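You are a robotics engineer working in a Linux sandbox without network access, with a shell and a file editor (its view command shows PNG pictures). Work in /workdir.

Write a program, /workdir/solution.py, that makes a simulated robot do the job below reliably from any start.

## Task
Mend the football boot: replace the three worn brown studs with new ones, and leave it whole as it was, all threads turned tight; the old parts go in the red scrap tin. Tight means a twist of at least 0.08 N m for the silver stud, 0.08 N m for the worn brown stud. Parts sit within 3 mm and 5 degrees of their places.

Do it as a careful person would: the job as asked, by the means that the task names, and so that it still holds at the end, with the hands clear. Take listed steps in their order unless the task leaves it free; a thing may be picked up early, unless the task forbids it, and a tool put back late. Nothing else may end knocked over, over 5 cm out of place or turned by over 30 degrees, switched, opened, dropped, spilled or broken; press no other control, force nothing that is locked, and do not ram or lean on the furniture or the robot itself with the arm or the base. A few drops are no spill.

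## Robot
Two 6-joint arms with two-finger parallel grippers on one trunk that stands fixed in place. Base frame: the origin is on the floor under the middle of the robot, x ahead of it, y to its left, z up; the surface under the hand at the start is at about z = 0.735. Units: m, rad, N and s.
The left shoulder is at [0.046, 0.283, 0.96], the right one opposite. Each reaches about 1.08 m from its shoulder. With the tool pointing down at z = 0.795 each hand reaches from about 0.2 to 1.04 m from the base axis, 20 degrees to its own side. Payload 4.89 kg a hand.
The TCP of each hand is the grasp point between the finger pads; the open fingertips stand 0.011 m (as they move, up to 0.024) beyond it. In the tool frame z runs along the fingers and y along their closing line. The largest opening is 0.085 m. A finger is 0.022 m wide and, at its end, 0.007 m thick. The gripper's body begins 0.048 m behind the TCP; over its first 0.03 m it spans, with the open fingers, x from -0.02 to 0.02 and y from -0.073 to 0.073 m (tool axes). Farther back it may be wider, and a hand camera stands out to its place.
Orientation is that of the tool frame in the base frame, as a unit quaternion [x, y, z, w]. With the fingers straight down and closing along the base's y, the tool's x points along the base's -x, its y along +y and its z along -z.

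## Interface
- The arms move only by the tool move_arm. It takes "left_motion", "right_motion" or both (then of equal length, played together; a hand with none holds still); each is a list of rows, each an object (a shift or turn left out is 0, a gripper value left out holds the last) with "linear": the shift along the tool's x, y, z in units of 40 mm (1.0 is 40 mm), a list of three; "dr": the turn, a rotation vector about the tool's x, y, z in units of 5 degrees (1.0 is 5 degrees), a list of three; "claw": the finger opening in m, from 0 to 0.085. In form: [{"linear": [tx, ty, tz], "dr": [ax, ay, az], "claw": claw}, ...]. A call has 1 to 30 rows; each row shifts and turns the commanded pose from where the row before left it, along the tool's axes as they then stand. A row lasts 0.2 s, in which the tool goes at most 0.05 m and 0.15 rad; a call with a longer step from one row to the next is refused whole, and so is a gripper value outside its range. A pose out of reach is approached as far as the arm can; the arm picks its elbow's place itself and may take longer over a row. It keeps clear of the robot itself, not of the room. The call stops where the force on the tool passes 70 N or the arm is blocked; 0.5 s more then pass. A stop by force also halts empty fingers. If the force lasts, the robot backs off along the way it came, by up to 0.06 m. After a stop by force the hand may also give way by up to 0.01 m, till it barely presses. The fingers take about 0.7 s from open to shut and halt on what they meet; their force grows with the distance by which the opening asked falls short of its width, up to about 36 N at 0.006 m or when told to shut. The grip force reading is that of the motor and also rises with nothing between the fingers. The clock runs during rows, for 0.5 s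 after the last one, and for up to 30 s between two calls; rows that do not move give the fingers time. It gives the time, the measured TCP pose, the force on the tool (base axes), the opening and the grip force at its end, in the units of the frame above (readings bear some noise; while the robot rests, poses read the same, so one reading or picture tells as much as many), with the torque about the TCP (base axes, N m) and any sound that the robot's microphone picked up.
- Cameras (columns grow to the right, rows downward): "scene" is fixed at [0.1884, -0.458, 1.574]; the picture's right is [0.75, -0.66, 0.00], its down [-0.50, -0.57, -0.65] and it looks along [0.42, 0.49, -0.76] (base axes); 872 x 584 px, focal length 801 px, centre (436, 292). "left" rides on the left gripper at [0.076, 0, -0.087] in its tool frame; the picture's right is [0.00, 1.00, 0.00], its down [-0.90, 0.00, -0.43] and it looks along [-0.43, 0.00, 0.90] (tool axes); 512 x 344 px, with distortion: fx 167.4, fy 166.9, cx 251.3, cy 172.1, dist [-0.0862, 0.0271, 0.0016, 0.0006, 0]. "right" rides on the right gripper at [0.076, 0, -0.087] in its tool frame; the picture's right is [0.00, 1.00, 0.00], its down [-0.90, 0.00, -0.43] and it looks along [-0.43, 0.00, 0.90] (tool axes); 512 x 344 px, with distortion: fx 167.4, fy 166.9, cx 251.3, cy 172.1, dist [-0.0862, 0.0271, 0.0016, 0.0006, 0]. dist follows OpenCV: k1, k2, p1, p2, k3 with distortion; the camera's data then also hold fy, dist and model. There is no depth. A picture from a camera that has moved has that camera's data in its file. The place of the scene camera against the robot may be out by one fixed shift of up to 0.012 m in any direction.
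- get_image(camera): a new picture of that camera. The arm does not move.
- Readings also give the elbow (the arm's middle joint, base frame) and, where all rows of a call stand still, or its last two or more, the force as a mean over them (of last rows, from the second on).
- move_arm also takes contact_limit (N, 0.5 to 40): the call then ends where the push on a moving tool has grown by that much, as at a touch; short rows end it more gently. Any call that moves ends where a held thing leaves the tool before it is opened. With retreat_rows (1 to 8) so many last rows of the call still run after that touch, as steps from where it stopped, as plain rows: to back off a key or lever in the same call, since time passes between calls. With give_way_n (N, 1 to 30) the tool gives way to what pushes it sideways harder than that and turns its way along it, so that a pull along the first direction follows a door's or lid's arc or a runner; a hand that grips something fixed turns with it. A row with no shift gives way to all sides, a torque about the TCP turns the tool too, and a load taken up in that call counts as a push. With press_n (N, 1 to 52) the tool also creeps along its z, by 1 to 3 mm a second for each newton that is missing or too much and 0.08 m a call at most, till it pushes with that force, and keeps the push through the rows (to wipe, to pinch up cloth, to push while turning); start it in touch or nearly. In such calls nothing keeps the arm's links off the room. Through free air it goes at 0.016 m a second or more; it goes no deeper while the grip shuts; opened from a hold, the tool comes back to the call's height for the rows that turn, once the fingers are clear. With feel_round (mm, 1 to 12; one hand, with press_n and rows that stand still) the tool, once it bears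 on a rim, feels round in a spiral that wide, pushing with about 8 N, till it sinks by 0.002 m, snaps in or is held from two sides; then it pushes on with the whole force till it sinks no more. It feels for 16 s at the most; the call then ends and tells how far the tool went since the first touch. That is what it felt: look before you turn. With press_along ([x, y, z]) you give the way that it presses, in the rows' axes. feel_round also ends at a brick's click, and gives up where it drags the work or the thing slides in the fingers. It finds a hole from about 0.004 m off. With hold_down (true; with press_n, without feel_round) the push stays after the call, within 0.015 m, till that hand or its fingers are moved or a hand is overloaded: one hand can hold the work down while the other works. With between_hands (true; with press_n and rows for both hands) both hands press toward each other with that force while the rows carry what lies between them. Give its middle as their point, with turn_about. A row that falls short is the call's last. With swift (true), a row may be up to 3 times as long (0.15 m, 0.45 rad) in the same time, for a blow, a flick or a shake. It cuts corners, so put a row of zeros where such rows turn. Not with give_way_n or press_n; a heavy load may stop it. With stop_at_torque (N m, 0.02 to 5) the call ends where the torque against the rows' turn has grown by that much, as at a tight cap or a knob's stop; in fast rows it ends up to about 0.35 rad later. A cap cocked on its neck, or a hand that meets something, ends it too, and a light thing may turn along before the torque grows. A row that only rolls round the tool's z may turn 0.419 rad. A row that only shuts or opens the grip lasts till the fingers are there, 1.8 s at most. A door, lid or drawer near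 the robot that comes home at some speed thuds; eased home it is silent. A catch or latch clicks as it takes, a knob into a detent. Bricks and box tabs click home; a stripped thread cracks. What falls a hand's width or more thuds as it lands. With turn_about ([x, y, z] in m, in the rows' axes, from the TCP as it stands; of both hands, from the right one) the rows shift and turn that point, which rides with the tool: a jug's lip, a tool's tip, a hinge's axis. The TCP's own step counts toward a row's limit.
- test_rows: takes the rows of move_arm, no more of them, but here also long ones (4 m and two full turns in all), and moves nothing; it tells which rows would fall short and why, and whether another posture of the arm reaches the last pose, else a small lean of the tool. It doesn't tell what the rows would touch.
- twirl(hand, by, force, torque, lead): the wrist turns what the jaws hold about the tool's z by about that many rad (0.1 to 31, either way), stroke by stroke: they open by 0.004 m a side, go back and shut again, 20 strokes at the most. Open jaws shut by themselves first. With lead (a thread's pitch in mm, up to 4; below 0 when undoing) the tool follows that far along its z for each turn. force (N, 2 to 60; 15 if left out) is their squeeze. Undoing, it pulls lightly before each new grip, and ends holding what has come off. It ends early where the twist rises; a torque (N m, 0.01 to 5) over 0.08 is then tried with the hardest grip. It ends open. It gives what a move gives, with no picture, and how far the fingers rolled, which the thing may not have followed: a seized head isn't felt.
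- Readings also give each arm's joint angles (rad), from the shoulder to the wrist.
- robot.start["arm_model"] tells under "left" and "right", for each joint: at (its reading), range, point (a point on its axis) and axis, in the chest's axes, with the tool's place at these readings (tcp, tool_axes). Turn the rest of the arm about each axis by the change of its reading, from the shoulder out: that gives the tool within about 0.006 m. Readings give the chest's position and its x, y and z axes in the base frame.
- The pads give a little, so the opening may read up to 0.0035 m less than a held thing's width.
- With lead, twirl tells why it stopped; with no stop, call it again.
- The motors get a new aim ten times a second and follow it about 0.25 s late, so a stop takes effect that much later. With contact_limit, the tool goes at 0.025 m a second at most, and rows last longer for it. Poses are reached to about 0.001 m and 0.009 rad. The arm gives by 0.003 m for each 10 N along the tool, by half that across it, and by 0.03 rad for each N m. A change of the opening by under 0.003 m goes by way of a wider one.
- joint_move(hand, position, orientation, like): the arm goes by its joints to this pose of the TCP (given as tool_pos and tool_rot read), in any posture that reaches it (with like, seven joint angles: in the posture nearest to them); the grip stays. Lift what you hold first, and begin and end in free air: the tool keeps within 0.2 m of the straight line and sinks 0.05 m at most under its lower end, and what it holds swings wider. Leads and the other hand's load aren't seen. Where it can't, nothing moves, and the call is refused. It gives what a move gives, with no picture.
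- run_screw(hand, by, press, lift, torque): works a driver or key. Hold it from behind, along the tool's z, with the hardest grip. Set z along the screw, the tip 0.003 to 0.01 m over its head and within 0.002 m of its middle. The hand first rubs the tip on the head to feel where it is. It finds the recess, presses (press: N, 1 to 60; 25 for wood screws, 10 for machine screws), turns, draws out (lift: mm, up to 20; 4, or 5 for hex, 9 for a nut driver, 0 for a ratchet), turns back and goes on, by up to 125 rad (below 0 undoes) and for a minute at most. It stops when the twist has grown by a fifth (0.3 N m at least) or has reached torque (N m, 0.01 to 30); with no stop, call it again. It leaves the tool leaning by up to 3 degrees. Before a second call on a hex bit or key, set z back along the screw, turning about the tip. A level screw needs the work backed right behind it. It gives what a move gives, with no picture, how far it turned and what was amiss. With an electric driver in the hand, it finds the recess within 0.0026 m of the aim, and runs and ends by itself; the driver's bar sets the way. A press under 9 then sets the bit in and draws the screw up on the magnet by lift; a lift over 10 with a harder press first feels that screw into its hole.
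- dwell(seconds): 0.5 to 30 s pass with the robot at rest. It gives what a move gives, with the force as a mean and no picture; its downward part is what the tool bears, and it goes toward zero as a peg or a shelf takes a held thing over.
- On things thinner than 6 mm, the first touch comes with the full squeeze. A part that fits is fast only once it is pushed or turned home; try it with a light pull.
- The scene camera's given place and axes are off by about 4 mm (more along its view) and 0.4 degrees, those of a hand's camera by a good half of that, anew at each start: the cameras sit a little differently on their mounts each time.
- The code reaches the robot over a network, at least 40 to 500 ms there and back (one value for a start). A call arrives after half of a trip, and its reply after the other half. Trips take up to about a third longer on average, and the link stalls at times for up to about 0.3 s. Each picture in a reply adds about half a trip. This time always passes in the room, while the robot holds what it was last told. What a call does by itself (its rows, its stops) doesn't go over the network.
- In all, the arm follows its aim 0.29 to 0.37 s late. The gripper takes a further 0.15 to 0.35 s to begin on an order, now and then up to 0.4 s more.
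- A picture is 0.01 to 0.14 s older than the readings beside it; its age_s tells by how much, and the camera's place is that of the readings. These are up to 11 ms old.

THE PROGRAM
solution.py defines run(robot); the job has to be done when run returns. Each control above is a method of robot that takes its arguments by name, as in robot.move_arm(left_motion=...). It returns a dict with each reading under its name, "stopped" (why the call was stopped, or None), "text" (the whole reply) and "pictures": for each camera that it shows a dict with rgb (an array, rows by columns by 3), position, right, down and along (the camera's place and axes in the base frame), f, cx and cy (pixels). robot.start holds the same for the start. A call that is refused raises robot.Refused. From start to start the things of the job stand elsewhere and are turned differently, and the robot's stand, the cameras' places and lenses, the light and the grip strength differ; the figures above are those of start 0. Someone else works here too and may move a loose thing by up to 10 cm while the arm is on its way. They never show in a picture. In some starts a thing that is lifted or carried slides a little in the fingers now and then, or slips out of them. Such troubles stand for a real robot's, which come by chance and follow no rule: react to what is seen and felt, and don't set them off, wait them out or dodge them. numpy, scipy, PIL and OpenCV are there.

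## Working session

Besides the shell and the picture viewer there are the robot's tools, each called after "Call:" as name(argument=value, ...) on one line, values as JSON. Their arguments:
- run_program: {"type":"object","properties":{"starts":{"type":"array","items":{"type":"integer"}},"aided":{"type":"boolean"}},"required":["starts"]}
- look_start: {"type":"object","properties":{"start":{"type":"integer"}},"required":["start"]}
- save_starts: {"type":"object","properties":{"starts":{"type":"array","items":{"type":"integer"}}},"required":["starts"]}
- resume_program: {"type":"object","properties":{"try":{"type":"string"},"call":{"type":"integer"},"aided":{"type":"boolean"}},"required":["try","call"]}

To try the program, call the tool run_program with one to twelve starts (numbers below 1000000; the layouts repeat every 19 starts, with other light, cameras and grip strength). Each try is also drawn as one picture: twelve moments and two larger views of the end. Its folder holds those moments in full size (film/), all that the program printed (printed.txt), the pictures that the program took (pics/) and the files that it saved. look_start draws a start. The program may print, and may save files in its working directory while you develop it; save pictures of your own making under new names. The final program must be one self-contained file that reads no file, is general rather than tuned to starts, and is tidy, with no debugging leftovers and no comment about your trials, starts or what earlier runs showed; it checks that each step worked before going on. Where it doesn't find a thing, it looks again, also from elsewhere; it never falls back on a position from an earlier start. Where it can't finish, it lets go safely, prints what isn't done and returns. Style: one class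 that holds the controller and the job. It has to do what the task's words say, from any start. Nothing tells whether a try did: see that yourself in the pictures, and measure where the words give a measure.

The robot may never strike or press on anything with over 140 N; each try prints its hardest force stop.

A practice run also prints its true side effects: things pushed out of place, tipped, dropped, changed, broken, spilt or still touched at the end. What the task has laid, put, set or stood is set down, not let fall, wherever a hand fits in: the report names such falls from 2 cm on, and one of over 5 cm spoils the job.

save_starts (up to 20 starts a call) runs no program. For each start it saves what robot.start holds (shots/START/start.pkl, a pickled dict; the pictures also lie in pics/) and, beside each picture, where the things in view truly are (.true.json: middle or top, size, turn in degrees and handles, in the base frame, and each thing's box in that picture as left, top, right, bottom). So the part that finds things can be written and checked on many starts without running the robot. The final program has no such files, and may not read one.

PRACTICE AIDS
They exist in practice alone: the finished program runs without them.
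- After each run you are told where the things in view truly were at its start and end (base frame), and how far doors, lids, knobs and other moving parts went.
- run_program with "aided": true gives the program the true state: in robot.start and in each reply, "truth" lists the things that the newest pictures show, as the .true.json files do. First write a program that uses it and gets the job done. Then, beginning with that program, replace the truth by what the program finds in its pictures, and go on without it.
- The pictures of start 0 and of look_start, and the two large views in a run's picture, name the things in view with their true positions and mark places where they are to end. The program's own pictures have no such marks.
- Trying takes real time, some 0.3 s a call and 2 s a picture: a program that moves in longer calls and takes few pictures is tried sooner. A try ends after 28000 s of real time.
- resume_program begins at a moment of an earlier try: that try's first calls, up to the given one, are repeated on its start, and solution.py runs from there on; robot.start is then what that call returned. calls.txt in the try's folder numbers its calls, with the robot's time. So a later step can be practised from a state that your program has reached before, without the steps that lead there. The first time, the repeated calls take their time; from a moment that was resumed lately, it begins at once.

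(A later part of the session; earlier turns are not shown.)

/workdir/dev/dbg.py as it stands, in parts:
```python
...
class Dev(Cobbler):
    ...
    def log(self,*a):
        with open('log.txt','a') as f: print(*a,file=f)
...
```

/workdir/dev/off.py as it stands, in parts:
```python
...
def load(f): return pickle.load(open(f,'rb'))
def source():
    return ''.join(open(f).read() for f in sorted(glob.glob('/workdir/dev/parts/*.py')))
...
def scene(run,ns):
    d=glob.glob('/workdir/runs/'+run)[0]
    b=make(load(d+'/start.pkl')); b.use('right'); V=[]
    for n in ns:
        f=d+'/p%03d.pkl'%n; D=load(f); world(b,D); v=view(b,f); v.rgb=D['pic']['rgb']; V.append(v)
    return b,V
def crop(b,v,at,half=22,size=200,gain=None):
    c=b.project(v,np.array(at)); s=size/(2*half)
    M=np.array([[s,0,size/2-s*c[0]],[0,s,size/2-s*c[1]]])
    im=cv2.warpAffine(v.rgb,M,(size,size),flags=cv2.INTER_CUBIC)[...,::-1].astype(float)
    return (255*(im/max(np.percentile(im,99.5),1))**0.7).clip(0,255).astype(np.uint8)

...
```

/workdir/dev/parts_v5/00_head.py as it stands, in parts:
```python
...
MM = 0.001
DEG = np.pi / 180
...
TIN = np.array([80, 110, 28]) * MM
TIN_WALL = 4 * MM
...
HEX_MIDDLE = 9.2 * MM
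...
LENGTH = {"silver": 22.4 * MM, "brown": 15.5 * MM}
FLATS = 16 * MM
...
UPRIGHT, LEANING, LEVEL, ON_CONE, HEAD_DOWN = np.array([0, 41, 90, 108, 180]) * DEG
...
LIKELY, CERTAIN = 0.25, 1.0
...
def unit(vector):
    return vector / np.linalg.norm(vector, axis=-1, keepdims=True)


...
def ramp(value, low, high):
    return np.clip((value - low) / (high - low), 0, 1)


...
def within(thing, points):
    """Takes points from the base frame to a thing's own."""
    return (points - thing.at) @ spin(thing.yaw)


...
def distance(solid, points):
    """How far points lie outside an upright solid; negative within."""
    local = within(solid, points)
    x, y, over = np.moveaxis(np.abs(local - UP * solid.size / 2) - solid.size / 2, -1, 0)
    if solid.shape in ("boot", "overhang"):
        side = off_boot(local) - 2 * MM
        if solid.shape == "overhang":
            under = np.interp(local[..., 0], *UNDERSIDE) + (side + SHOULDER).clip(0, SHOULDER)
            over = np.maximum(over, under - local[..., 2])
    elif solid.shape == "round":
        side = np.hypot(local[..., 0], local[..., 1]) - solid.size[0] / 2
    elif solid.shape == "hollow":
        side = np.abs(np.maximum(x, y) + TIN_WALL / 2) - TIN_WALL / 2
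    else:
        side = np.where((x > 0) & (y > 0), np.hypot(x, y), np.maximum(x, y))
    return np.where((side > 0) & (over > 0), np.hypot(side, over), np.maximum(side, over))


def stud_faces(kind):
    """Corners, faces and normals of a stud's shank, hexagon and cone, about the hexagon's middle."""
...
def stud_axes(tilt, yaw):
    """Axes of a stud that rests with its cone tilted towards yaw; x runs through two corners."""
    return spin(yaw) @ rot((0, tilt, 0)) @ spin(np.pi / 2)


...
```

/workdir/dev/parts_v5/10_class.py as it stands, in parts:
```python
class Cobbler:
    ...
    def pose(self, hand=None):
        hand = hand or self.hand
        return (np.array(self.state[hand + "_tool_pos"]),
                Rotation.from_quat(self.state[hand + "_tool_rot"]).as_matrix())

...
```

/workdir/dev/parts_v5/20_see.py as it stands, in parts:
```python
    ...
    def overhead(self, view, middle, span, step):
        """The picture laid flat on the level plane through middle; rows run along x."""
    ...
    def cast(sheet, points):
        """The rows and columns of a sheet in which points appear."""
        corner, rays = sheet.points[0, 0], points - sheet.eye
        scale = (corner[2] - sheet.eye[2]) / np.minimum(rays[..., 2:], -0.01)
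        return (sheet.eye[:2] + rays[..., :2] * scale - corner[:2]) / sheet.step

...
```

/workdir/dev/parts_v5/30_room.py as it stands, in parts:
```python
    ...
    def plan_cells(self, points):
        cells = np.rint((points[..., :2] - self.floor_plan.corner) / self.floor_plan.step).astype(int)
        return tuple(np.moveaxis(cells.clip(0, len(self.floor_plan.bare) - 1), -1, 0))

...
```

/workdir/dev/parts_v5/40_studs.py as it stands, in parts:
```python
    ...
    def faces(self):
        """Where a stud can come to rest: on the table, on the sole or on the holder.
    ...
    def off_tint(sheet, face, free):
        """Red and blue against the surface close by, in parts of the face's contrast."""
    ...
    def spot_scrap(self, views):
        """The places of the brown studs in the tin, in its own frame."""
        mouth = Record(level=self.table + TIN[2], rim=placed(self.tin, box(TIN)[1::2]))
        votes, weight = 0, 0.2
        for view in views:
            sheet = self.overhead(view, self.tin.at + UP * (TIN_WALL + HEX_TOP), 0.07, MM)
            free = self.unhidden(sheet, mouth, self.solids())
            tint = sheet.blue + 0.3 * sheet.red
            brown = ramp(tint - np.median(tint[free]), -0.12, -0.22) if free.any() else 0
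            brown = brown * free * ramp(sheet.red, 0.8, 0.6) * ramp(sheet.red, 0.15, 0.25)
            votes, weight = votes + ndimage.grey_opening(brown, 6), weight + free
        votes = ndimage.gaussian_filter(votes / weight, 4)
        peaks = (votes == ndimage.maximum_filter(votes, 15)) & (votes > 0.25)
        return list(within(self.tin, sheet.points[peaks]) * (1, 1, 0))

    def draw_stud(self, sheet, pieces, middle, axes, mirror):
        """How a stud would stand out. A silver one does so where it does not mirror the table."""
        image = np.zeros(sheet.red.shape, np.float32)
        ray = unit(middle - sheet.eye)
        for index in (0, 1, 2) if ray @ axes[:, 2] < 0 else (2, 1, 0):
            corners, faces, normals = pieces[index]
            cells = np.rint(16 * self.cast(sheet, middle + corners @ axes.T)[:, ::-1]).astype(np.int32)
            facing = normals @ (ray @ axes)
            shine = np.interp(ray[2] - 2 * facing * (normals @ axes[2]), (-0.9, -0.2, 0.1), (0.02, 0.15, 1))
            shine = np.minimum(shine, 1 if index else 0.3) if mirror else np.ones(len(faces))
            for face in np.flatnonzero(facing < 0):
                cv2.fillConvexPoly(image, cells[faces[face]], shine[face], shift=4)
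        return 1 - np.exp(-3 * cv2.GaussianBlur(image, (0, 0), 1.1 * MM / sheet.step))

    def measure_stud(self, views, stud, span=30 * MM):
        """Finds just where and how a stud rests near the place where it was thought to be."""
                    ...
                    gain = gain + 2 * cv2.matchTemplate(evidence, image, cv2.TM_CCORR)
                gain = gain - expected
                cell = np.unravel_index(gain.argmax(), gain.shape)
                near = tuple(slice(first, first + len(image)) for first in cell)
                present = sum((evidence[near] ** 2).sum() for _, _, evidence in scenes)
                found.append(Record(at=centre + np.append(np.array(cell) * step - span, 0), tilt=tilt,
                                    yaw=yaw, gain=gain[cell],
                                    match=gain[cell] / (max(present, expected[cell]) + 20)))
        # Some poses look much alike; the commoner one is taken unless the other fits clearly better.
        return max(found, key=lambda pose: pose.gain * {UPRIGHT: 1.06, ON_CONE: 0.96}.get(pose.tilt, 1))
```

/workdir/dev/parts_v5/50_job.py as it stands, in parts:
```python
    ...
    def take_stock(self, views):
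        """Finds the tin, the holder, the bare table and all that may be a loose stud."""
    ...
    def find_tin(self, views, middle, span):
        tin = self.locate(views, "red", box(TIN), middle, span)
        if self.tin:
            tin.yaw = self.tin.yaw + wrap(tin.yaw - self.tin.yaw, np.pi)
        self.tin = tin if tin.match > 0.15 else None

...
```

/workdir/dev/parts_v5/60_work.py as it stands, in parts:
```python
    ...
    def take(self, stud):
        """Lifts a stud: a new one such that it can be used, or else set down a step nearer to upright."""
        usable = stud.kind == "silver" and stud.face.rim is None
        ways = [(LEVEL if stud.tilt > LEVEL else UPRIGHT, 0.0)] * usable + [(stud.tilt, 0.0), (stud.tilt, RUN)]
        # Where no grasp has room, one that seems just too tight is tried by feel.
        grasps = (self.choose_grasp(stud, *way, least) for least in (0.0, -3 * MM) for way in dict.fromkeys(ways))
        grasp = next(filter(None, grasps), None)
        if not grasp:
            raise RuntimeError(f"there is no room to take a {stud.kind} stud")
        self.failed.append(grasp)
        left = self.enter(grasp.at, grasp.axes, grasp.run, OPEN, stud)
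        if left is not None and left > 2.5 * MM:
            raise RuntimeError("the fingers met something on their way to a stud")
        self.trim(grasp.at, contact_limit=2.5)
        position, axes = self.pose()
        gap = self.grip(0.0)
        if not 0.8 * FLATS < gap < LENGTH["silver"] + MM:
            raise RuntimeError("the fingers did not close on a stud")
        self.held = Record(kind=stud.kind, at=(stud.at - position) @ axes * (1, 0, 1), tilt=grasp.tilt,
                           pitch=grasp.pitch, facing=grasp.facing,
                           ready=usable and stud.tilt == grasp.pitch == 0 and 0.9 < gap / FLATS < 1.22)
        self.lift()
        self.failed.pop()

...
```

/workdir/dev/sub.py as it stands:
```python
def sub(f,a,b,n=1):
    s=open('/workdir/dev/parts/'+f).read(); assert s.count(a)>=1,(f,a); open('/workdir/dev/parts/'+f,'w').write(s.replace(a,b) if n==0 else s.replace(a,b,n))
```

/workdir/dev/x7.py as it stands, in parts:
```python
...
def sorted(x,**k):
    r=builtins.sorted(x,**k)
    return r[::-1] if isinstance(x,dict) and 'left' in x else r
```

```bash
cd /workdir/runs/027_start207; grep -n "STOCK\|MEASURE\|GRASP\|TIGHT" log.txt | cut -c1-330 | sed -n '8,70p'; grep -n "force on the tool" log.txt | grep "travel" | cut -c1-260
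```

```text
395:   MEASURE brown [38, 39, 40] [ 0.8479 -0.1814  0.7415] t180 y45 m0.94 [([0.848, -0.181, 0.743], 12.0, 180)]
396:   GRASP to t180 after 5 room 4.1 0.0 0.0
445:   MEASURE silver [45, 46, 47] [ 0.883  -0.0278  0.7444] t0 y45 m0.87 [([0.883, -0.028, 0.746], -107.0, 0)]
446:   GRASP to t0 after 0 room 6.4 0.0 0.0
536:   TIGHT after 2162 True
549:   MEASURE silver [48, 49, 50] [0.7423 0.0985 0.7444] t0 y14 m0.88 [([0.742, 0.099, 0.746], -134.0, 0)]
550:   GRASP to t0 after -10 room 4.5 0.0 0.0
592:   MEASURE silver [51, 52, 53] [ 0.503  -0.0747  0.7444] t0 y0 m0.63 [([0.503, -0.074, 0.746], -150.0, 0)]
593:   GRASP to t0 after 0 room 40.0 0.0 0.0
619:   STOCK tin (array([ 0.7753, -0.208 ,  0.7352]), 305, np.float64(0.42)) [('s', [0.503, -0.075], 1.0), ('s', [0.542, -0.043], 0.21), ('s', [0.653, 0.035], 0.36)]
628:   MEASURE silver [58, 59, 60] [ 0.533  -0.0459  0.744 ] t108 y52 m-0.25 [([0.543, -0.045, 0.743], 114.0, 108)]
639:   STOCK tin (array([ 0.7752, -0.2079,  0.7352]), 306, np.float64(0.42)) [('s', [0.542, -0.045], 0.19), ('s', [0.653, 0.035], 0.36)]
649:   MEASURE silver [65, 66, 67] [0.6547 0.0346 0.7444] t0 y45 m0.73 [([0.654, 0.035, 0.746], -47.0, 0)]
650:   GRASP to t0 after 0 room 11.7 0.0 0.0
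735:   TIGHT after 2176 True
760:   STOCK tin (array([ 0.7753, -0.2088,  0.7352]), 305, np.float64(0.37)) [('s', [0.542, -0.043], 0.29)]
769:   MEASURE silver [80, 81, 82] [ 0.5449 -0.0434  0.744 ] t108 y225 m0.41 [([0.543, -0.045, 0.743], 114.0, 108)]
770:   GRASP to t90 after 18 room 40.0 0.0 0.0
800:   MEASURE silver [83, 84, 85] [ 0.5026 -0.0744  0.744 ] t108 y277 m0.64 [([0.503, -0.078, 0.743], -178.0, 90)]
801:   GRASP to t90 after -18 room 40.0 0.0 0.0
829:   MEASURE silver [86, 87, 88] [ 0.5043 -0.0825  0.744 ] t108 y292 m0.39 [([0.505, -0.084, 0.743], 164.0, 108)]
840:   STOCK tin (array([ 0.775 , -0.2075,  0.7352]), 306, np.float64(0.42)) [('s', [0.506, -0.085], 0.25)]
865:   STOCK tin (array([ 0.775 , -0.2089,  0.7352]), 304, np.float64(0.38)) [('s', [0.505, -0.087], 0.25)]
903:   STOCK tin (array([ 0.7752, -0.2084,  0.7352]), 304, np.float64(0.53)) [('s', [0.506, -0.085], 0.28), ('s', [0.956, -0.16], 0.32), ('s', [0.967, -0.208], 0.26)]
917:   STOCK tin (array([ 0.7755, -0.2086,  0.7352]), 302, np.float64(0.42)) [('s', [0.508, -0.087], 0.28), ('s', [0.955, -0.153], 0.14)]
925:   MEASURE silver [121, 122, 123] [ 0.9742 -0.1829  0.7432] t90 y262 m0.66 []
926:   GRASP to t0 None 0.0 0.0
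927:   GRASP to t90 None 0.0 0.0
928:   GRASP to t90 None 0.09 0.0
929:   GRASP to t0 None 0.0 -0.003
930:   GRASP to t90 None 0.0 -0.003
931:   GRASP to t90 None 0.09 -0.003
943:   STOCK tin (array([ 0.7754, -0.2079,  0.7352]), 305, np.float64(0.43)) [('s', [0.974, -0.183], 1.0), ('s', [0.506, -0.085], 0.27), ('b', [0.718, -0.268], 0.13)]
951:   MEASURE silver [128, 129, 130] [ 0.9658 -0.1529  0.7432] t90 y127 m0.04 []
963:   STOCK tin (array([ 0.7757, -0.2088,  0.7352]), 302, np.float64(0.43)) [('s', [0.506, -0.087], 0.25), ('s', [0.955, -0.154], 0.12)]
971:   MEASURE silver [135, 136, 137] [ 0.9616 -0.1244  0.7432] t90 y105 m0.71 []
972:   GRASP to t0 None 0.0 0.0
973:   GRASP to t90 None 0.0 0.0
974:   GRASP to t90 None 0.09 0.0
975:   GRASP to t0 None 0.0 -0.003
976:   GRASP to t90 None 0.0 -0.003
977:   GRASP to t90 None 0.09 -0.003
989:   STOCK tin (array([ 0.7755, -0.2088,  0.7352]), 302, np.float64(0.42)) [('s', [0.962, -0.124], 1.0), ('s', [0.506, -0.085], 0.26)]
999:   MEASURE silver [142, 143, 144] [ 0.9586 -0.1046  0.7438] t41 y135 m0.01 []
1011:   STOCK tin (array([ 0.7758, -0.2091,  0.7352]), 302, np.float64(0.42)) [('s', [0.508, -0.085], 0.28), ('s', [0.955, -0.154], 0.13)]
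1021:   MEASURE silver [149, 150, 151] [ 0.9736 -0.1844  0.7432] t90 y270 m0.64 []
1022:   GRASP to t0 None 0.0 0.0
1023:   GRASP to t90 None 0.0 0.0
1024:   GRASP to t90 None 0.09 0.0
1025:   GRASP to t0 None 0.0 -0.003
1026:   GRASP to t90 None 0.0 -0.003
1027:   GRASP to t90 None 0.09 -0.003
1039:   STOCK tin (array([ 0.7754, -0.208 ,  0.7352]), 305, np.float64(0.43)) [('s', [0.974, -0.184], 1.0), ('s', [0.508, -0.085], 0.29)]
1047:   MEASURE silver [156, 157, 158] [ 0.973  -0.1898  0.7432] t90 y330 m0.02 []
1059:   STOCK tin (array([ 0.7753, -0.208 ,  0.7352]), 305, np.float64(0.43)) [('s', [0.506, -0.085], 0.27)]
1084:   STOCK tin (array([ 0.7762, -0.2094,  0.7352]), 303, np.float64(0.34)) [('s', [0.4, -0.16], 0.16), ('s', [0.506, -0.085], 0.33), ('s', [0.955, -0.151], 0.14)]
1091:   MEASURE silver [175, 176, 177] [ 0.3922 -0.1304  0.744 ] t108 y82 m0.33 []
1120:   STOCK tin (array([ 0.7748, -0.2073,  0.7352]), 306, np.float64(0.28)) [('s', [0.505, -0.085], 0.35)]
1129:   STOCK tin (array([ 0.7754, -0.2081,  0.7352]), 305, np.float64(0.41)) [('s', [0.506, -0.085], 0.28), ('b', [0.718, -0.268], 0.13)]
906:1842 travel<views_from<look_at<pick 9 [ 1.0247 -0.181   0.9037] e [ -0.7  -2.1 114.3] lean 34.9 q 0.36 gap 0.0 F [-0.1, 0.4, -0.5] Mz 0.0 [6] row 2: the force on the tool changed by as much as 
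```

```bash
cd /workdir/dev; cat > t46.py <<'E'
from off import *
rows=[]
for ns,at in (((51,52,53),(0.503,-0.074,0.744)),((80,81,82),(0.543,-0.045,0.743)),((86,87,88),(0.505,-0.084,0.743))):
    b,V=scene('027_start207',ns); rows.append(np.hstack([crop(b,v,at,40,260) for v in V]+[cv2.resize(V[0].rgb[...,::-1],(387,260))]))
cv2.imwrite('m.png',np.vstack(rows))
d='/workdir/runs/027_start126'
tags=[(n,load(d+'/p%03d.pkl'%n)['tag']) for n in range(1,80) if glob.glob(d+'/p%03d.pkl'%n)]
T=[n for n,t in tags if 'look_at_tin' in t]; rows=[]
for i in range(0,len(T),2):
    b,V=scene('027_start126',T[i:i+2]); b.find_tin(V,b.tin.at,0.22); print(T[i:i+2],[(p[:2]*1000).round().tolist() for p in b.spot_scrap(V)],b.tin.at*1000)
    rows.append(np.vstack([crop(b,v,b.tin.at,70,150) for v in V]))
cv2.imwrite('m2.png',np.hstack(rows))
E
python3 t46.py
```

```text
[6, 7] [] [ 844.01 -209.85  735.1 ]
[12, 13] [] [ 843.63 -210.72  735.1 ]
[14, 15] [] [ 843.93 -209.8   735.1 ]
[16, 17] [[8.0, 5.0]] [ 844.48 -208.37  735.1 ]
[18, 23] [[7.0, 5.0]] [ 844.13 -209.85  735.1 ]
[24, 32] [[6.0, 5.0]] [ 843.76 -210.72  735.1 ]
[33, 41] [[6.0, 5.0]] [ 844.13 -210.1   735.1 ]
[42, 50] [[6.0, 5.0]] [ 844.51 -210.1   735.1 ]
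[51, 59] [[39.0, -60.0], [7.0, 5.0]] [ 845.38 -207.85  735.1 ]
[60, 64] [[39.0, -60.0], [8.0, 6.0]] [ 845.81 -205.55  735.1 ]
[65, 66] [[15.0, -20.0], [8.0, 2.0]] [ 848.98 -207.62  735.1 ]
[67] [[18.0, -23.0], [12.0, -2.0]] [ 852.58 -208.    735.1 ]Traceback (most recent call last):
  File "/workdir/dev/t46.py", line 12, in <module>
    cv2.imwrite('m2.png',np.hstack(rows))
                         ~~~~~~~~~^^^^^^
    return _nx.concatenate(arrs, 1, dtype=dtype, casting=casting)
           ~~~~~~~~~~~~~~~^^^^^^^^^^^^^^^^^^^^^^^^^^^^^^^^^^^^^^^
ValueError: all the input array dimensions except for the concatenation axis must match exactly, but along dimension 0, the array at index 0 has size 300 and the array at index 11 has size 150
```

View /workdir/dev/m.png

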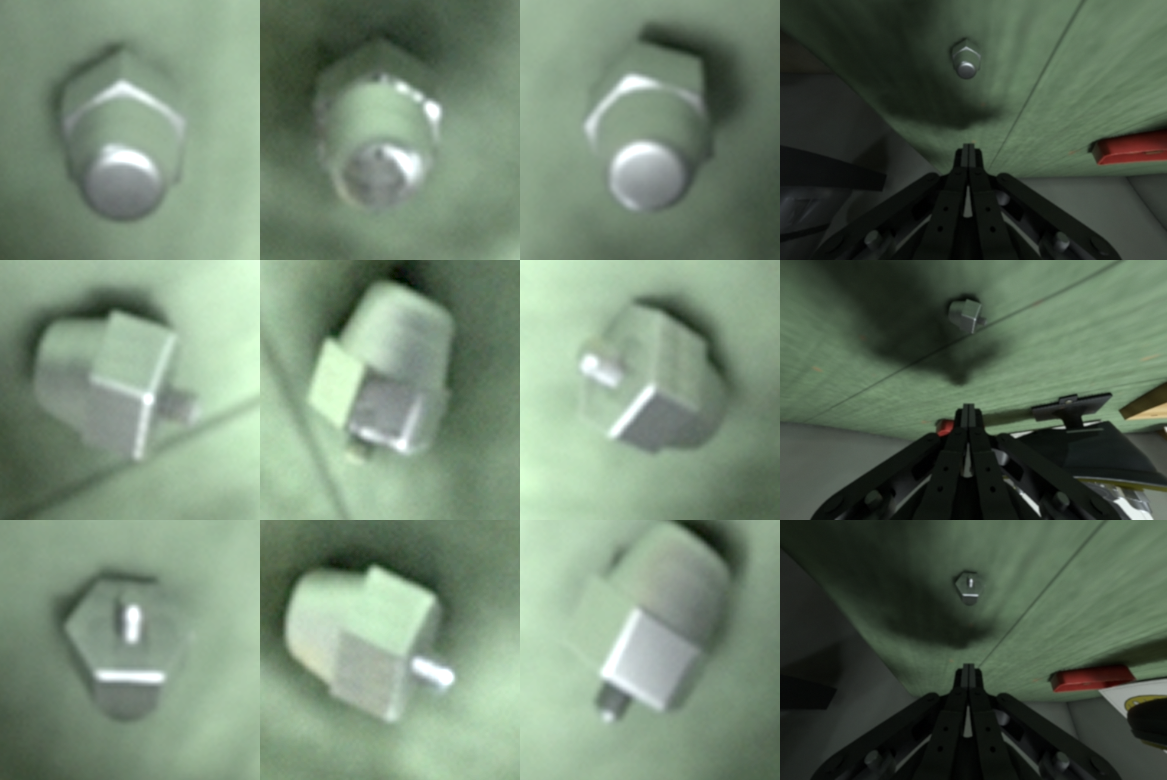

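View /workdir/dev/m2.png

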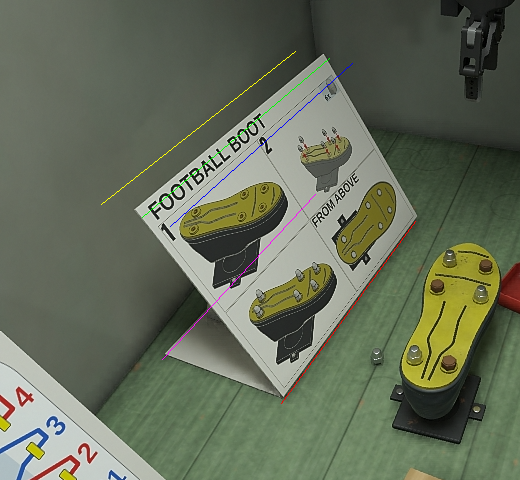

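```bash
cd /workdir/dev; cat t14.py; cat > t47.py <<'E'
from off import *
rows=[]
for run,ns,at,tilt,yaw in (('027_start207',(80,81,82),(0.543,-0.045,0.743),108,204),('027_start207',(86,87,88),(0.505,-0.084,0.743),108,254),('027_start207',(83,84,85),(0.503,-0.078,0.743),90,272)):
    b,V=scene(run,ns); r=[]; face=b.faces()[0]
    for v in V:
        s=b.overhead(v,np.array(at),30*MM,0.6*MM); free=s.shown
        red,blue=b.off_tint(s,face,free); ev=np.hypot(np.maximum(red,0),np.maximum(blue,0)); print(ns,'p99 %.2f'%np.percentile(ev,99),'bg %.2f'%np.percentile(ev,70),'light %.2f'%np.median(s.light),b.table_tint['right'])
        A=stud_axes(tilt*DEG,yaw*DEG); c=np.array(at)+A[:,2]*(HEX_MIDDLE-LENGTH['silver']/2)
        im=b.draw_stud(s,stud_faces('silver'),c,A,True)
        r+=[np.clip(ev,0,1),im]
    rows.append(np.hstack(r))
cv2.imwrite('m.png',cv2.resize((255*np.vstack(rows)).astype(np.uint8),None,fx=2,fy=2))
E
python3 t47.py
```

```text
from off import *
import ast,re
def cases():
    for d in sorted(glob.glob('/workdir/runs/018_start*')):
        for l in open(d+'/data.txt'):
            ns,kind,t=ast.literal_eval(l)
            if t and ns: yield d.split('/')[-1],ns,kind,t['centre'],t['tilt']
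    for d in sorted(glob.glob('/workdir/runs/02[0-9]_start*')):
        for l in open(d+'/log.txt'):
            m=re.match(r'\s+MEASURE (\w+) (\[[^]]*\]) \[([^]]*)\] t\S+ y\S+ m\S+ (\[.*\])',l)
            if m and ast.literal_eval(m[4]):
                at=np.array(m[3].split(),float); t=min(ast.literal_eval(m[4]),key=lambda t:np.linalg.norm(t[0]-at))
                yield d.split('/')[-1],ast.literal_eval(m[2]),m[1],t[0],t[2]
if __name__=='__main__':
    src=source().replace("return max(found, key=lambda pose: pose.gain * (0.96 if pose.tilt == ON_CONE else 1))","return sorted(found,key=lambda p:-p.gain)")
    H={}; exec(src,H); Cobbler.measure_stud=H['Cobbler'].measure_stud
    R=[]; seen={}
    for run,ns,kind,c,tilt in cases():
        key=(run,round(c[0],2),round(c[1],2),tilt); seen[key]=seen.get(key,0)+1
        if seen[key]>3: continue
        b,V=scene(run,ns); st=min(b.loose,key=lambda s:np.linalg.norm(s.at-c))
        F=b.measure_stud(V,st); best={}
        for f in F: best.setdefault(round(f.tilt/DEG),f)
        k=min(best,key=lambda k:abs(k-tilt)); f=best[k]; cc=f.at+stud_axes(f.tilt,f.yaw)[:,2]*(LENGTH[kind]/2-HEX_MIDDLE)
        R.append((kind,k,run[4:],ns[0],f.match,np.linalg.norm((cc-c)[:2])*1000,{j:x.gain/f.gain for j,x in best.items()}))
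    for kind,k in sorted({r[:2] for r in R}):
        S=[r for r in R if r[:2]==(kind,k)]
        print(kind,k,len(S),'match %.2f..%.2f'%(min(r[4] for r in S),max(r[4] for r in S)),'err %.1f/%.1f'%(np.mean([r[5] for r in S]),max(r[5] for r in S)),' '.join('%d:%s'%(j,np.sort([r[6][j] for r in S])[::-1][:3]) for j in S[0][6] if j!=k and kind=='silver' and max(r[6][j] for r in S)>0.85))
    for r in R:
        top=max(r[6],key=lambda j:r[6][j]*(0.96 if j==108 else 1))
        if r[0]=='silver' and (top!=r[1] or r[4]<0.5): print(r[:5],top)
(80, 81, 82) p99 0.93 bg 0.06 light 4.17 [-0.2  -0.22]
(80, 81, 82) p99 1.13 bg 0.06 light 3.74 [-0.2  -0.22]
(80, 81, 82) p99 1.05 bg 0.05 light 4.20 [-0.2  -0.22]
(86, 87, 88) p99 0.99 bg 0.05 light 4.34 [-0.2  -0.22]
(86, 87, 88) p99 0.81 bg 0.06 light 3.74 [-0.2  -0.22]
(86, 87, 88) p99 1.17 bg 0.05 light 4.08 [-0.2  -0.22]
(83, 84, 85) p99 1.20 bg 0.06 light 3.73 [-0.2  -0.22]
(83, 84, 85) p99 1.16 bg 0.06 light 4.07 [-0.2  -0.22]
(83, 84, 85) p99 1.10 bg 0.05 light 4.05 [-0.2  -0.22]
```

View /workdir/dev/m.png

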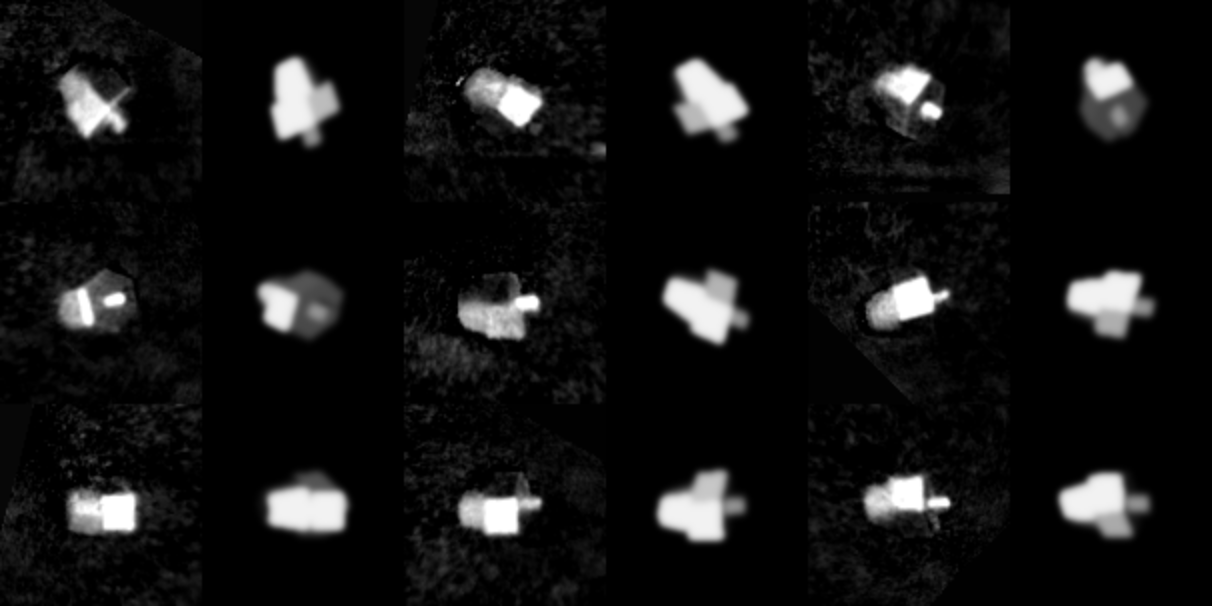

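```bash
cd /workdir/dev; cat > t48.py <<'E'
from off import *
import re,ast
def cases():
    for d in sorted(glob.glob('/workdir/runs/02[0-9]_start*')):
        if '025_' in d or not glob.glob(d+'/log.txt'): continue
        seen={}
        for l in open(d+'/log.txt'):
            m=re.match(r'\s+MEASURE (silver) (\[[^]]*\]) \[([^]]*)\] t(\S+) y(\S+) m(\S+) (\[.*\])',l)
            if m and ast.literal_eval(m[7]):
                at=np.array(m[3].split(),float); t=min(ast.literal_eval(m[7]),key=lambda t:np.linalg.norm(t[0]-at))
                key=(round(t[0][0],2),round(t[0][1],2),t[2]); seen[key]=seen.get(key,0)+1
                if seen[key]<3 and at[2]<0.75 and np.linalg.norm(t[0]-at)<0.012: yield d.split('/')[-1],ast.literal_eval(m[2]),at,int(m[4]),int(m[5]),float(m[6]),t
if __name__=='__main__':
  D=[]
  for run,ns,at,tilt,yaw,match,t in cases():
    if abs(tilt-t[2])>6: continue
    b,V=scene(run,ns); A=stud_axes(tilt*DEG,yaw*DEG); pieces=stud_faces('silver')
    for v in V:
        s=b.overhead(v,at,30*MM,0.6*MM); red,blue=b.off_tint(s,b.faces()[0],s.shown); ev=ramp(np.hypot(np.maximum(red,0),np.maximum(blue,0)),0.09,1)
        rz=np.full(ev.shape,9,np.float32); idx=np.full(ev.shape,-1,np.float32); ray=unit(at-s.eye)
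        for i in (0,1,2) if ray@A[:,2]<0 else (2,1,0):
            corners,faces,normals=pieces[i]; cells=np.rint(16*b.cast(s,at+corners@A.T)[:,::-1]).astype(np.int32); facing=normals@(ray@A); z=ray[2]-2*facing*(normals@A[2])
            for f in np.flatnonzero(facing<0): cv2.fillConvexPoly(rz,cells[faces[f]],float(z[f]),shift=4); cv2.fillConvexPoly(idx,cells[faces[f]],float(i+(3 if f<2 else 0)),shift=4)
        good=(ndimage.maximum_filter(idx,4)==ndimage.minimum_filter(idx,4))&(idx>=0)&s.shown&(ndimage.maximum_filter(rz,4)-ndimage.minimum_filter(rz,4)<0.45)
        D.append(np.column_stack([rz[good],idx[good],ev[good],np.full(good.sum(),tilt)]))
  D=np.vstack(D); edges=[-1,-.7,-.5,-.35,-.2,-.1,0,.1,.2,.35,.5,.75,1.01]; print(edges)
  for up in (1,0):
    for i in range(6):
      S=D[(D[:,1]==i)&((D[:,3]==0)==up)]
      print('up' if up else 'ly',i,' '.join(('%.2f/%.2f'%(x.mean(),x.std()) if len(x)>150 else '    -    ') for x in [S[(S[:,0]>=a)&(S[:,0]<c),2] for a,c in zip(edges,edges[1:])]))
E
time python3 t48.py
```

```text
[-1, -0.7, -0.5, -0.35, -0.2, -0.1, 0, 0.1, 0.2, 0.35, 0.5, 0.75, 1.01]
up 0     -         -         -         -         -         -         -         -         -         -         -         -    
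up 1 0.11/0.18     -         -         -         -         -         -         -         -         -         -         -    
up 2 0.41/0.27 0.32/0.29 0.47/0.31     -         -         -         -         -         -         -         -         -    
up 3     -         -         -         -         -         -         -         -         -         -         -         -    
up 4     -         -         -         -         -         -         -         -         -         -         -         -    
up 5     -         -         -         -         -         -         -         -         -         -         -     0.95/0.13
ly 0     -         -         -         -         -         -         -         -         -         -     0.63/0.31 0.61/0.27
ly 1     -     0.27/0.31 0.20/0.25 0.24/0.29 0.39/0.35 0.42/0.33 0.68/0.24 0.69/0.29 0.61/0.34 0.84/0.16 0.82/0.27 0.95/0.12
ly 2     -     0.50/0.36     -         -         -     0.67/0.30 0.76/0.24 0.81/0.25 0.80/0.23 0.83/0.17 0.90/0.15 0.93/0.14
ly 3     -         -         -         -         -         -         -         -         -         -         -         -    
ly 4 0.11/0.16 0.14/0.10 0.30/0.30 0.20/0.25     -         -         -         -         -         -         -         -    
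ly 5 0.08/0.12     -         -         -         -         -         -         -         -         -     1.00/0.01     -    
real	0m21.793s
user	0m20.111s
sys	0m1.077s
```

```bash
cd /workdir/dev; cat > t49.py <<'E'
from t48 import *
old="(-0.9, -0.2, 0.1), (0.02, 0.15, 1))"
V_={'old':old,'a':"(-0.9, -0.2, 0.1, 0.9), (0.02, 0.11, 0.4, 1))",'b':"(-0.9, -0.15, 0.1, 0.7), (0.02, 0.1, 0.55, 1))",'c':"(-0.9, -0.1, 0.25), (0.02, 0.12, 1))"}
C=list(cases()); C=[c for i,c in enumerate(C) if c[6][2]>6 or c[5]<0.72 or i%9==0]
for k in sys.argv[1:]:
    src=source().replace(old,V_[k]); src=src.replace("return max(found, key=lambda pose: pose.gain * {UPRIGHT: 1.06, ON_CONE: 0.96}.get(pose.tilt, 1))","return sorted(found,key=lambda p:-p.gain)")
    H={}; exec(src,H); Cobbler.measure_stud=H['Cobbler'].measure_stud; Cobbler.draw_stud=H['Cobbler'].draw_stud; R=[]
    for run,ns,at,tilt,yaw,match,t in C:
        b,V=scene(run,ns); st=min(b.loose,key=lambda s:np.linalg.norm(s.at-at)); st.kind='silver'
        best={}
        for f in b.measure_stud(V,st): best.setdefault(round(f.tilt/DEG),f)
        j=min(best,key=lambda j:abs(j-t[2])); f=best[j]; cc=f.at+stud_axes(f.tilt,f.yaw)[:,2]*(LENGTH['silver']/2-HEX_MIDDLE)
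        R.append((j,run,ns[0],float(f.match),np.linalg.norm((cc-t[0])[:2])*1000,{i:x.gain/f.gain for i,x in best.items()},round(f.yaw/DEG)))
    pickle.dump(R,open('r49_%s.pkl'%k,'wb')); print(k)
    for j in sorted({r[0] for r in R}):
        S=[r for r in R if r[0]==j]
        print('  ',j,len(S),'match',np.sort([r[3] for r in S])[:4],'mean %.2f'%np.mean([r[3] for r in S]),'err %.1f/%.1f'%(np.mean([r[4] for r in S]),max(r[4] for r in S)),' '.join('%d:%s'%(i,np.sort([r[5][i] for r in S])[::-1][:4]) for i in S[0][5] if i!=j and max(r[5][i] for r in S)>0.9),flush=True)
E
export OMP_NUM_THREADS=1; time (timeout 570 python3 t49.py old a > o49a.txt & timeout 570 python3 t49.py b c > o49b.txt; wait); cat o49a.txt o49b.txt
```

```text
old
   0 24 match [0.63 0.66 0.68 0.7 ] mean 0.78 err 0.9/1.8 108:[0.95 0.93 0.9  0.83] 41:[1.03 1.02 0.96 0.92] 90:[0.95 0.91 0.9  0.79] 180:[0.96 0.87 0.84 0.82]
   41 3 match [0.62 0.78 0.82] mean 0.74 err 1.1/1.7 108:[1.07 0.93 0.78] 90:[1.08 0.93 0.76]
   90 44 match [0.46 0.49 0.54 0.56] mean 0.75 err 1.0/2.1 108:[1.07 1.06 1.02 1.02] 41:[1.   0.94 0.94 0.93]
   108 13 match [0.39 0.41 0.42 0.59] mean 0.64 err 0.9/1.4 90:[1.02 1.01 1.   0.94] 41:[0.97 0.96 0.89 0.88]
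a
   0 24 match [0.65 0.67 0.67 0.69] mean 0.78 err 0.9/1.8 41:[1.01 0.98 0.96 0.95] 108:[0.97 0.94 0.93 0.86] 90:[0.94 0.94 0.94 0.86] 180:[0.97 0.88 0.85 0.85]
   41 3 match [0.8  0.82 0.84] mean 0.82 err 1.9/3.1 90:[1.07 0.98 0.79] 108:[1.06 0.98 0.76]
   90 44 match [0.63 0.65 0.67 0.7 ] mean 0.84 err 0.9/2.1 108:[0.99 0.96 0.96 0.96] 41:[0.99 0.97 0.93 0.93] 180:[0.91 0.77 0.74 0.72]
   108 13 match [0.6  0.62 0.65 0.72] mean 0.76 err 1.0/1.7 90:[1.04 1.03 1.01 0.97] 41:[1.02 0.97 0.92 0.91]
b
   0 24 match [0.65 0.65 0.66 0.68] mean 0.78 err 0.9/1.8 41:[1.04 1.01 0.99 0.95] 108:[0.97 0.93 0.93 0.87] 90:[0.94 0.94 0.93 0.87] 180:[0.97 0.88 0.85 0.84]
   41 3 match [0.81 0.82 0.84] mean 0.82 err 1.3/3.1 90:[1.07 0.97 0.79] 108:[1.05 0.96 0.76]
   90 44 match [0.62 0.62 0.64 0.67] mean 0.82 err 0.9/2.1 108:[0.98 0.97 0.97 0.96] 41:[1.   0.99 0.92 0.92] 180:[0.9  0.77 0.73 0.7 ]
   108 13 match [0.54 0.56 0.59 0.7 ] mean 0.74 err 0.9/1.7 90:[1.02 1.02 1.02 0.96] 41:[1.02 0.97 0.91 0.89]
c
   0 24 match [0.65 0.65 0.66 0.69] mean 0.78 err 0.9/1.8 108:[0.97 0.93 0.92 0.88] 41:[1.04 1.02 1.   0.94] 90:[0.94 0.93 0.93 0.87] 180:[0.97 0.88 0.85 0.84]
   41 3 match [0.75 0.82 0.82] mean 0.79 err 1.1/1.7 90:[1.06 0.96 0.81] 108:[1.05 0.95 0.78]
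   90 44 match [0.6  0.6  0.62 0.65] mean 0.81 err 0.9/2.5 108:[0.98 0.97 0.97 0.97] 41:[1.01 0.99 0.94 0.91]
   108 13 match [0.49 0.54 0.56 0.69] mean 0.72 err 0.9/1.5 90:[1.02 1.01 1.   0.96] 41:[1.01 0.96 0.91 0.84]
real	4m58.458s
user	9m41.058s
sys	0m1.756s
```

```bash
cd /workdir/dev; python3 - <<'E'
from sub import sub
sub('40_studs.py','''            shine = np.interp(ray[2] - 2 * facing * (normals @ axes[2]), (-0.9, -0.2, 0.1), (0.02, 0.15, 1))
''','''            mirrored = ray[2] - 2 * facing * (normals @ axes[2])
            shine = np.interp(mirrored, (-0.9, -0.2, 0.1, 0.9), (0.02, 0.11, 0.4, 1))
''')
sub('40_studs.py','''        # Some poses look much alike; the commoner one is taken unless the other fits clearly better.
        return max(found, key=lambda pose: pose.gain * {UPRIGHT: 1.06, ON_CONE: 0.96}.get(pose.tilt, 1))''','''        # A stud is taken to stand unless another pose fits clearly better.
        return max(found, key=lambda pose: pose.gain * (1.06 if pose.tilt == UPRIGHT else 1))''')
sub('40_studs.py','''        return list(within(self.tin, sheet.points[peaks]) * (1, 1, 0))''','''        places = within(self.tin, sheet.points[peaks]) * (1, 1, 0)
        return [place for place in places if (np.abs(place) < TIN / 2 - TIN_WALL).all()]''')
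sub('60_work.py','''        position, axes = self.pose()
        self.loose.append(Record(at=position + axes @ self.held.at, face=self.faces()[0], kind=self.held.kind,
                                 score=CERTAIN))
''','''        position, axes = self.pose()
        stud = Record(at=position + axes @ self.held.at, face=self.faces()[0], kind=self.held.kind, score=CERTAIN)
        self.loose.append(stud)
        self.missed = [place for place in self.missed if np.linalg.norm(place - stud.at) > 2 * FLATS]
''')
sub('00_head.py','''        side = np.abs(np.maximum(x, y) + TIN_WALL / 2) - TIN_WALL / 2
''','''        side = np.abs(np.maximum(x, y) + TIN_WALL / 2) - TIN_WALL / 2
        side = np.minimum(side, 4 * side)
''')
E
grep -n "PIC 9[0-9]\|PIC 1[01][0-9]\|STOCK" ../runs/027_start207/log.txt | sed -n '9,50p' | cut -c1-22 | tr '\n' ' '; cat > t50.py <<'E'
from off import *
def show(b,V):
    b.take_stock(V); f=b.floor_plan; h=(f.clutter<0).sum(0); im=cv2.applyColorMap((h*17).astype(np.uint8),cv2.COLORMAP_JET); im[(h==0)&(f.bare>0)]=(200,255,200); im[(h==0)&(f.bare<=0)]=(90,90,90)
    for p in ((1.0247,-0.181),(1.039,-0.081)):
        c=b.plan_cells(np.array(p+(0,))); cv2.circle(im,(int(c[1]),int(c[0])),4,(255,255,255),-1)
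    return cv2.resize(im[::-1,::-1],(480,480),interpolation=cv2.INTER_AREA)
if __name__=='__main__':
  ims=[]
  for ns in (range(89,93),range(93,105),range(105,117)):
    b,V=scene('027_start207',ns); ims.append(show(b,V))
  cv2.imwrite('m.png',np.vstack([np.hstack(ims),np.hstack([cv2.resize(v.rgb[...,::-1],(360,242)) for v in V[4:8]]),np.hstack([cv2.resize(v.rgb[...,::-1],(360,242)) for v in V[8:12]])]))
E
python3 t50.py
```

```text
837:   PIC 91 839:   PIC 92 840:   STOCK tin (arra 842:   PIC 93 844:   PIC 94 846:   PIC 95 848:   PIC 96 850:   PIC 97 852:   PIC 98 854:   PIC 99 856:   PIC 100 858:   PIC 101 860:   PIC 102 862:   PIC 103 864:   PIC 104 865:   STOCK tin (arra 867:   PIC 105 869:   PIC 106 871:   PIC 107 873:   PIC 108 876:   PIC 109 880:   PIC 110 884:   PIC 111 888:   PIC 112 892:   PIC 113 894:   PIC 114 898:   PIC 115 902:   PIC 116 903:   STOCK tin (arra 910:   PIC 117 912:   PIC 118 914:   PIC 119 917:   STOCK tin (arra 943:   STOCK tin (arra 963:   STOCK tin (arra 989:   STOCK tin (arra 1011:   STOCK tin (arr 1039:   STOCK tin (arr 1059:   STOCK tin (arr 1084:   STOCK tin (arr 1120:   STOCK tin (arr 1129:   STOCK tin (arr 
```

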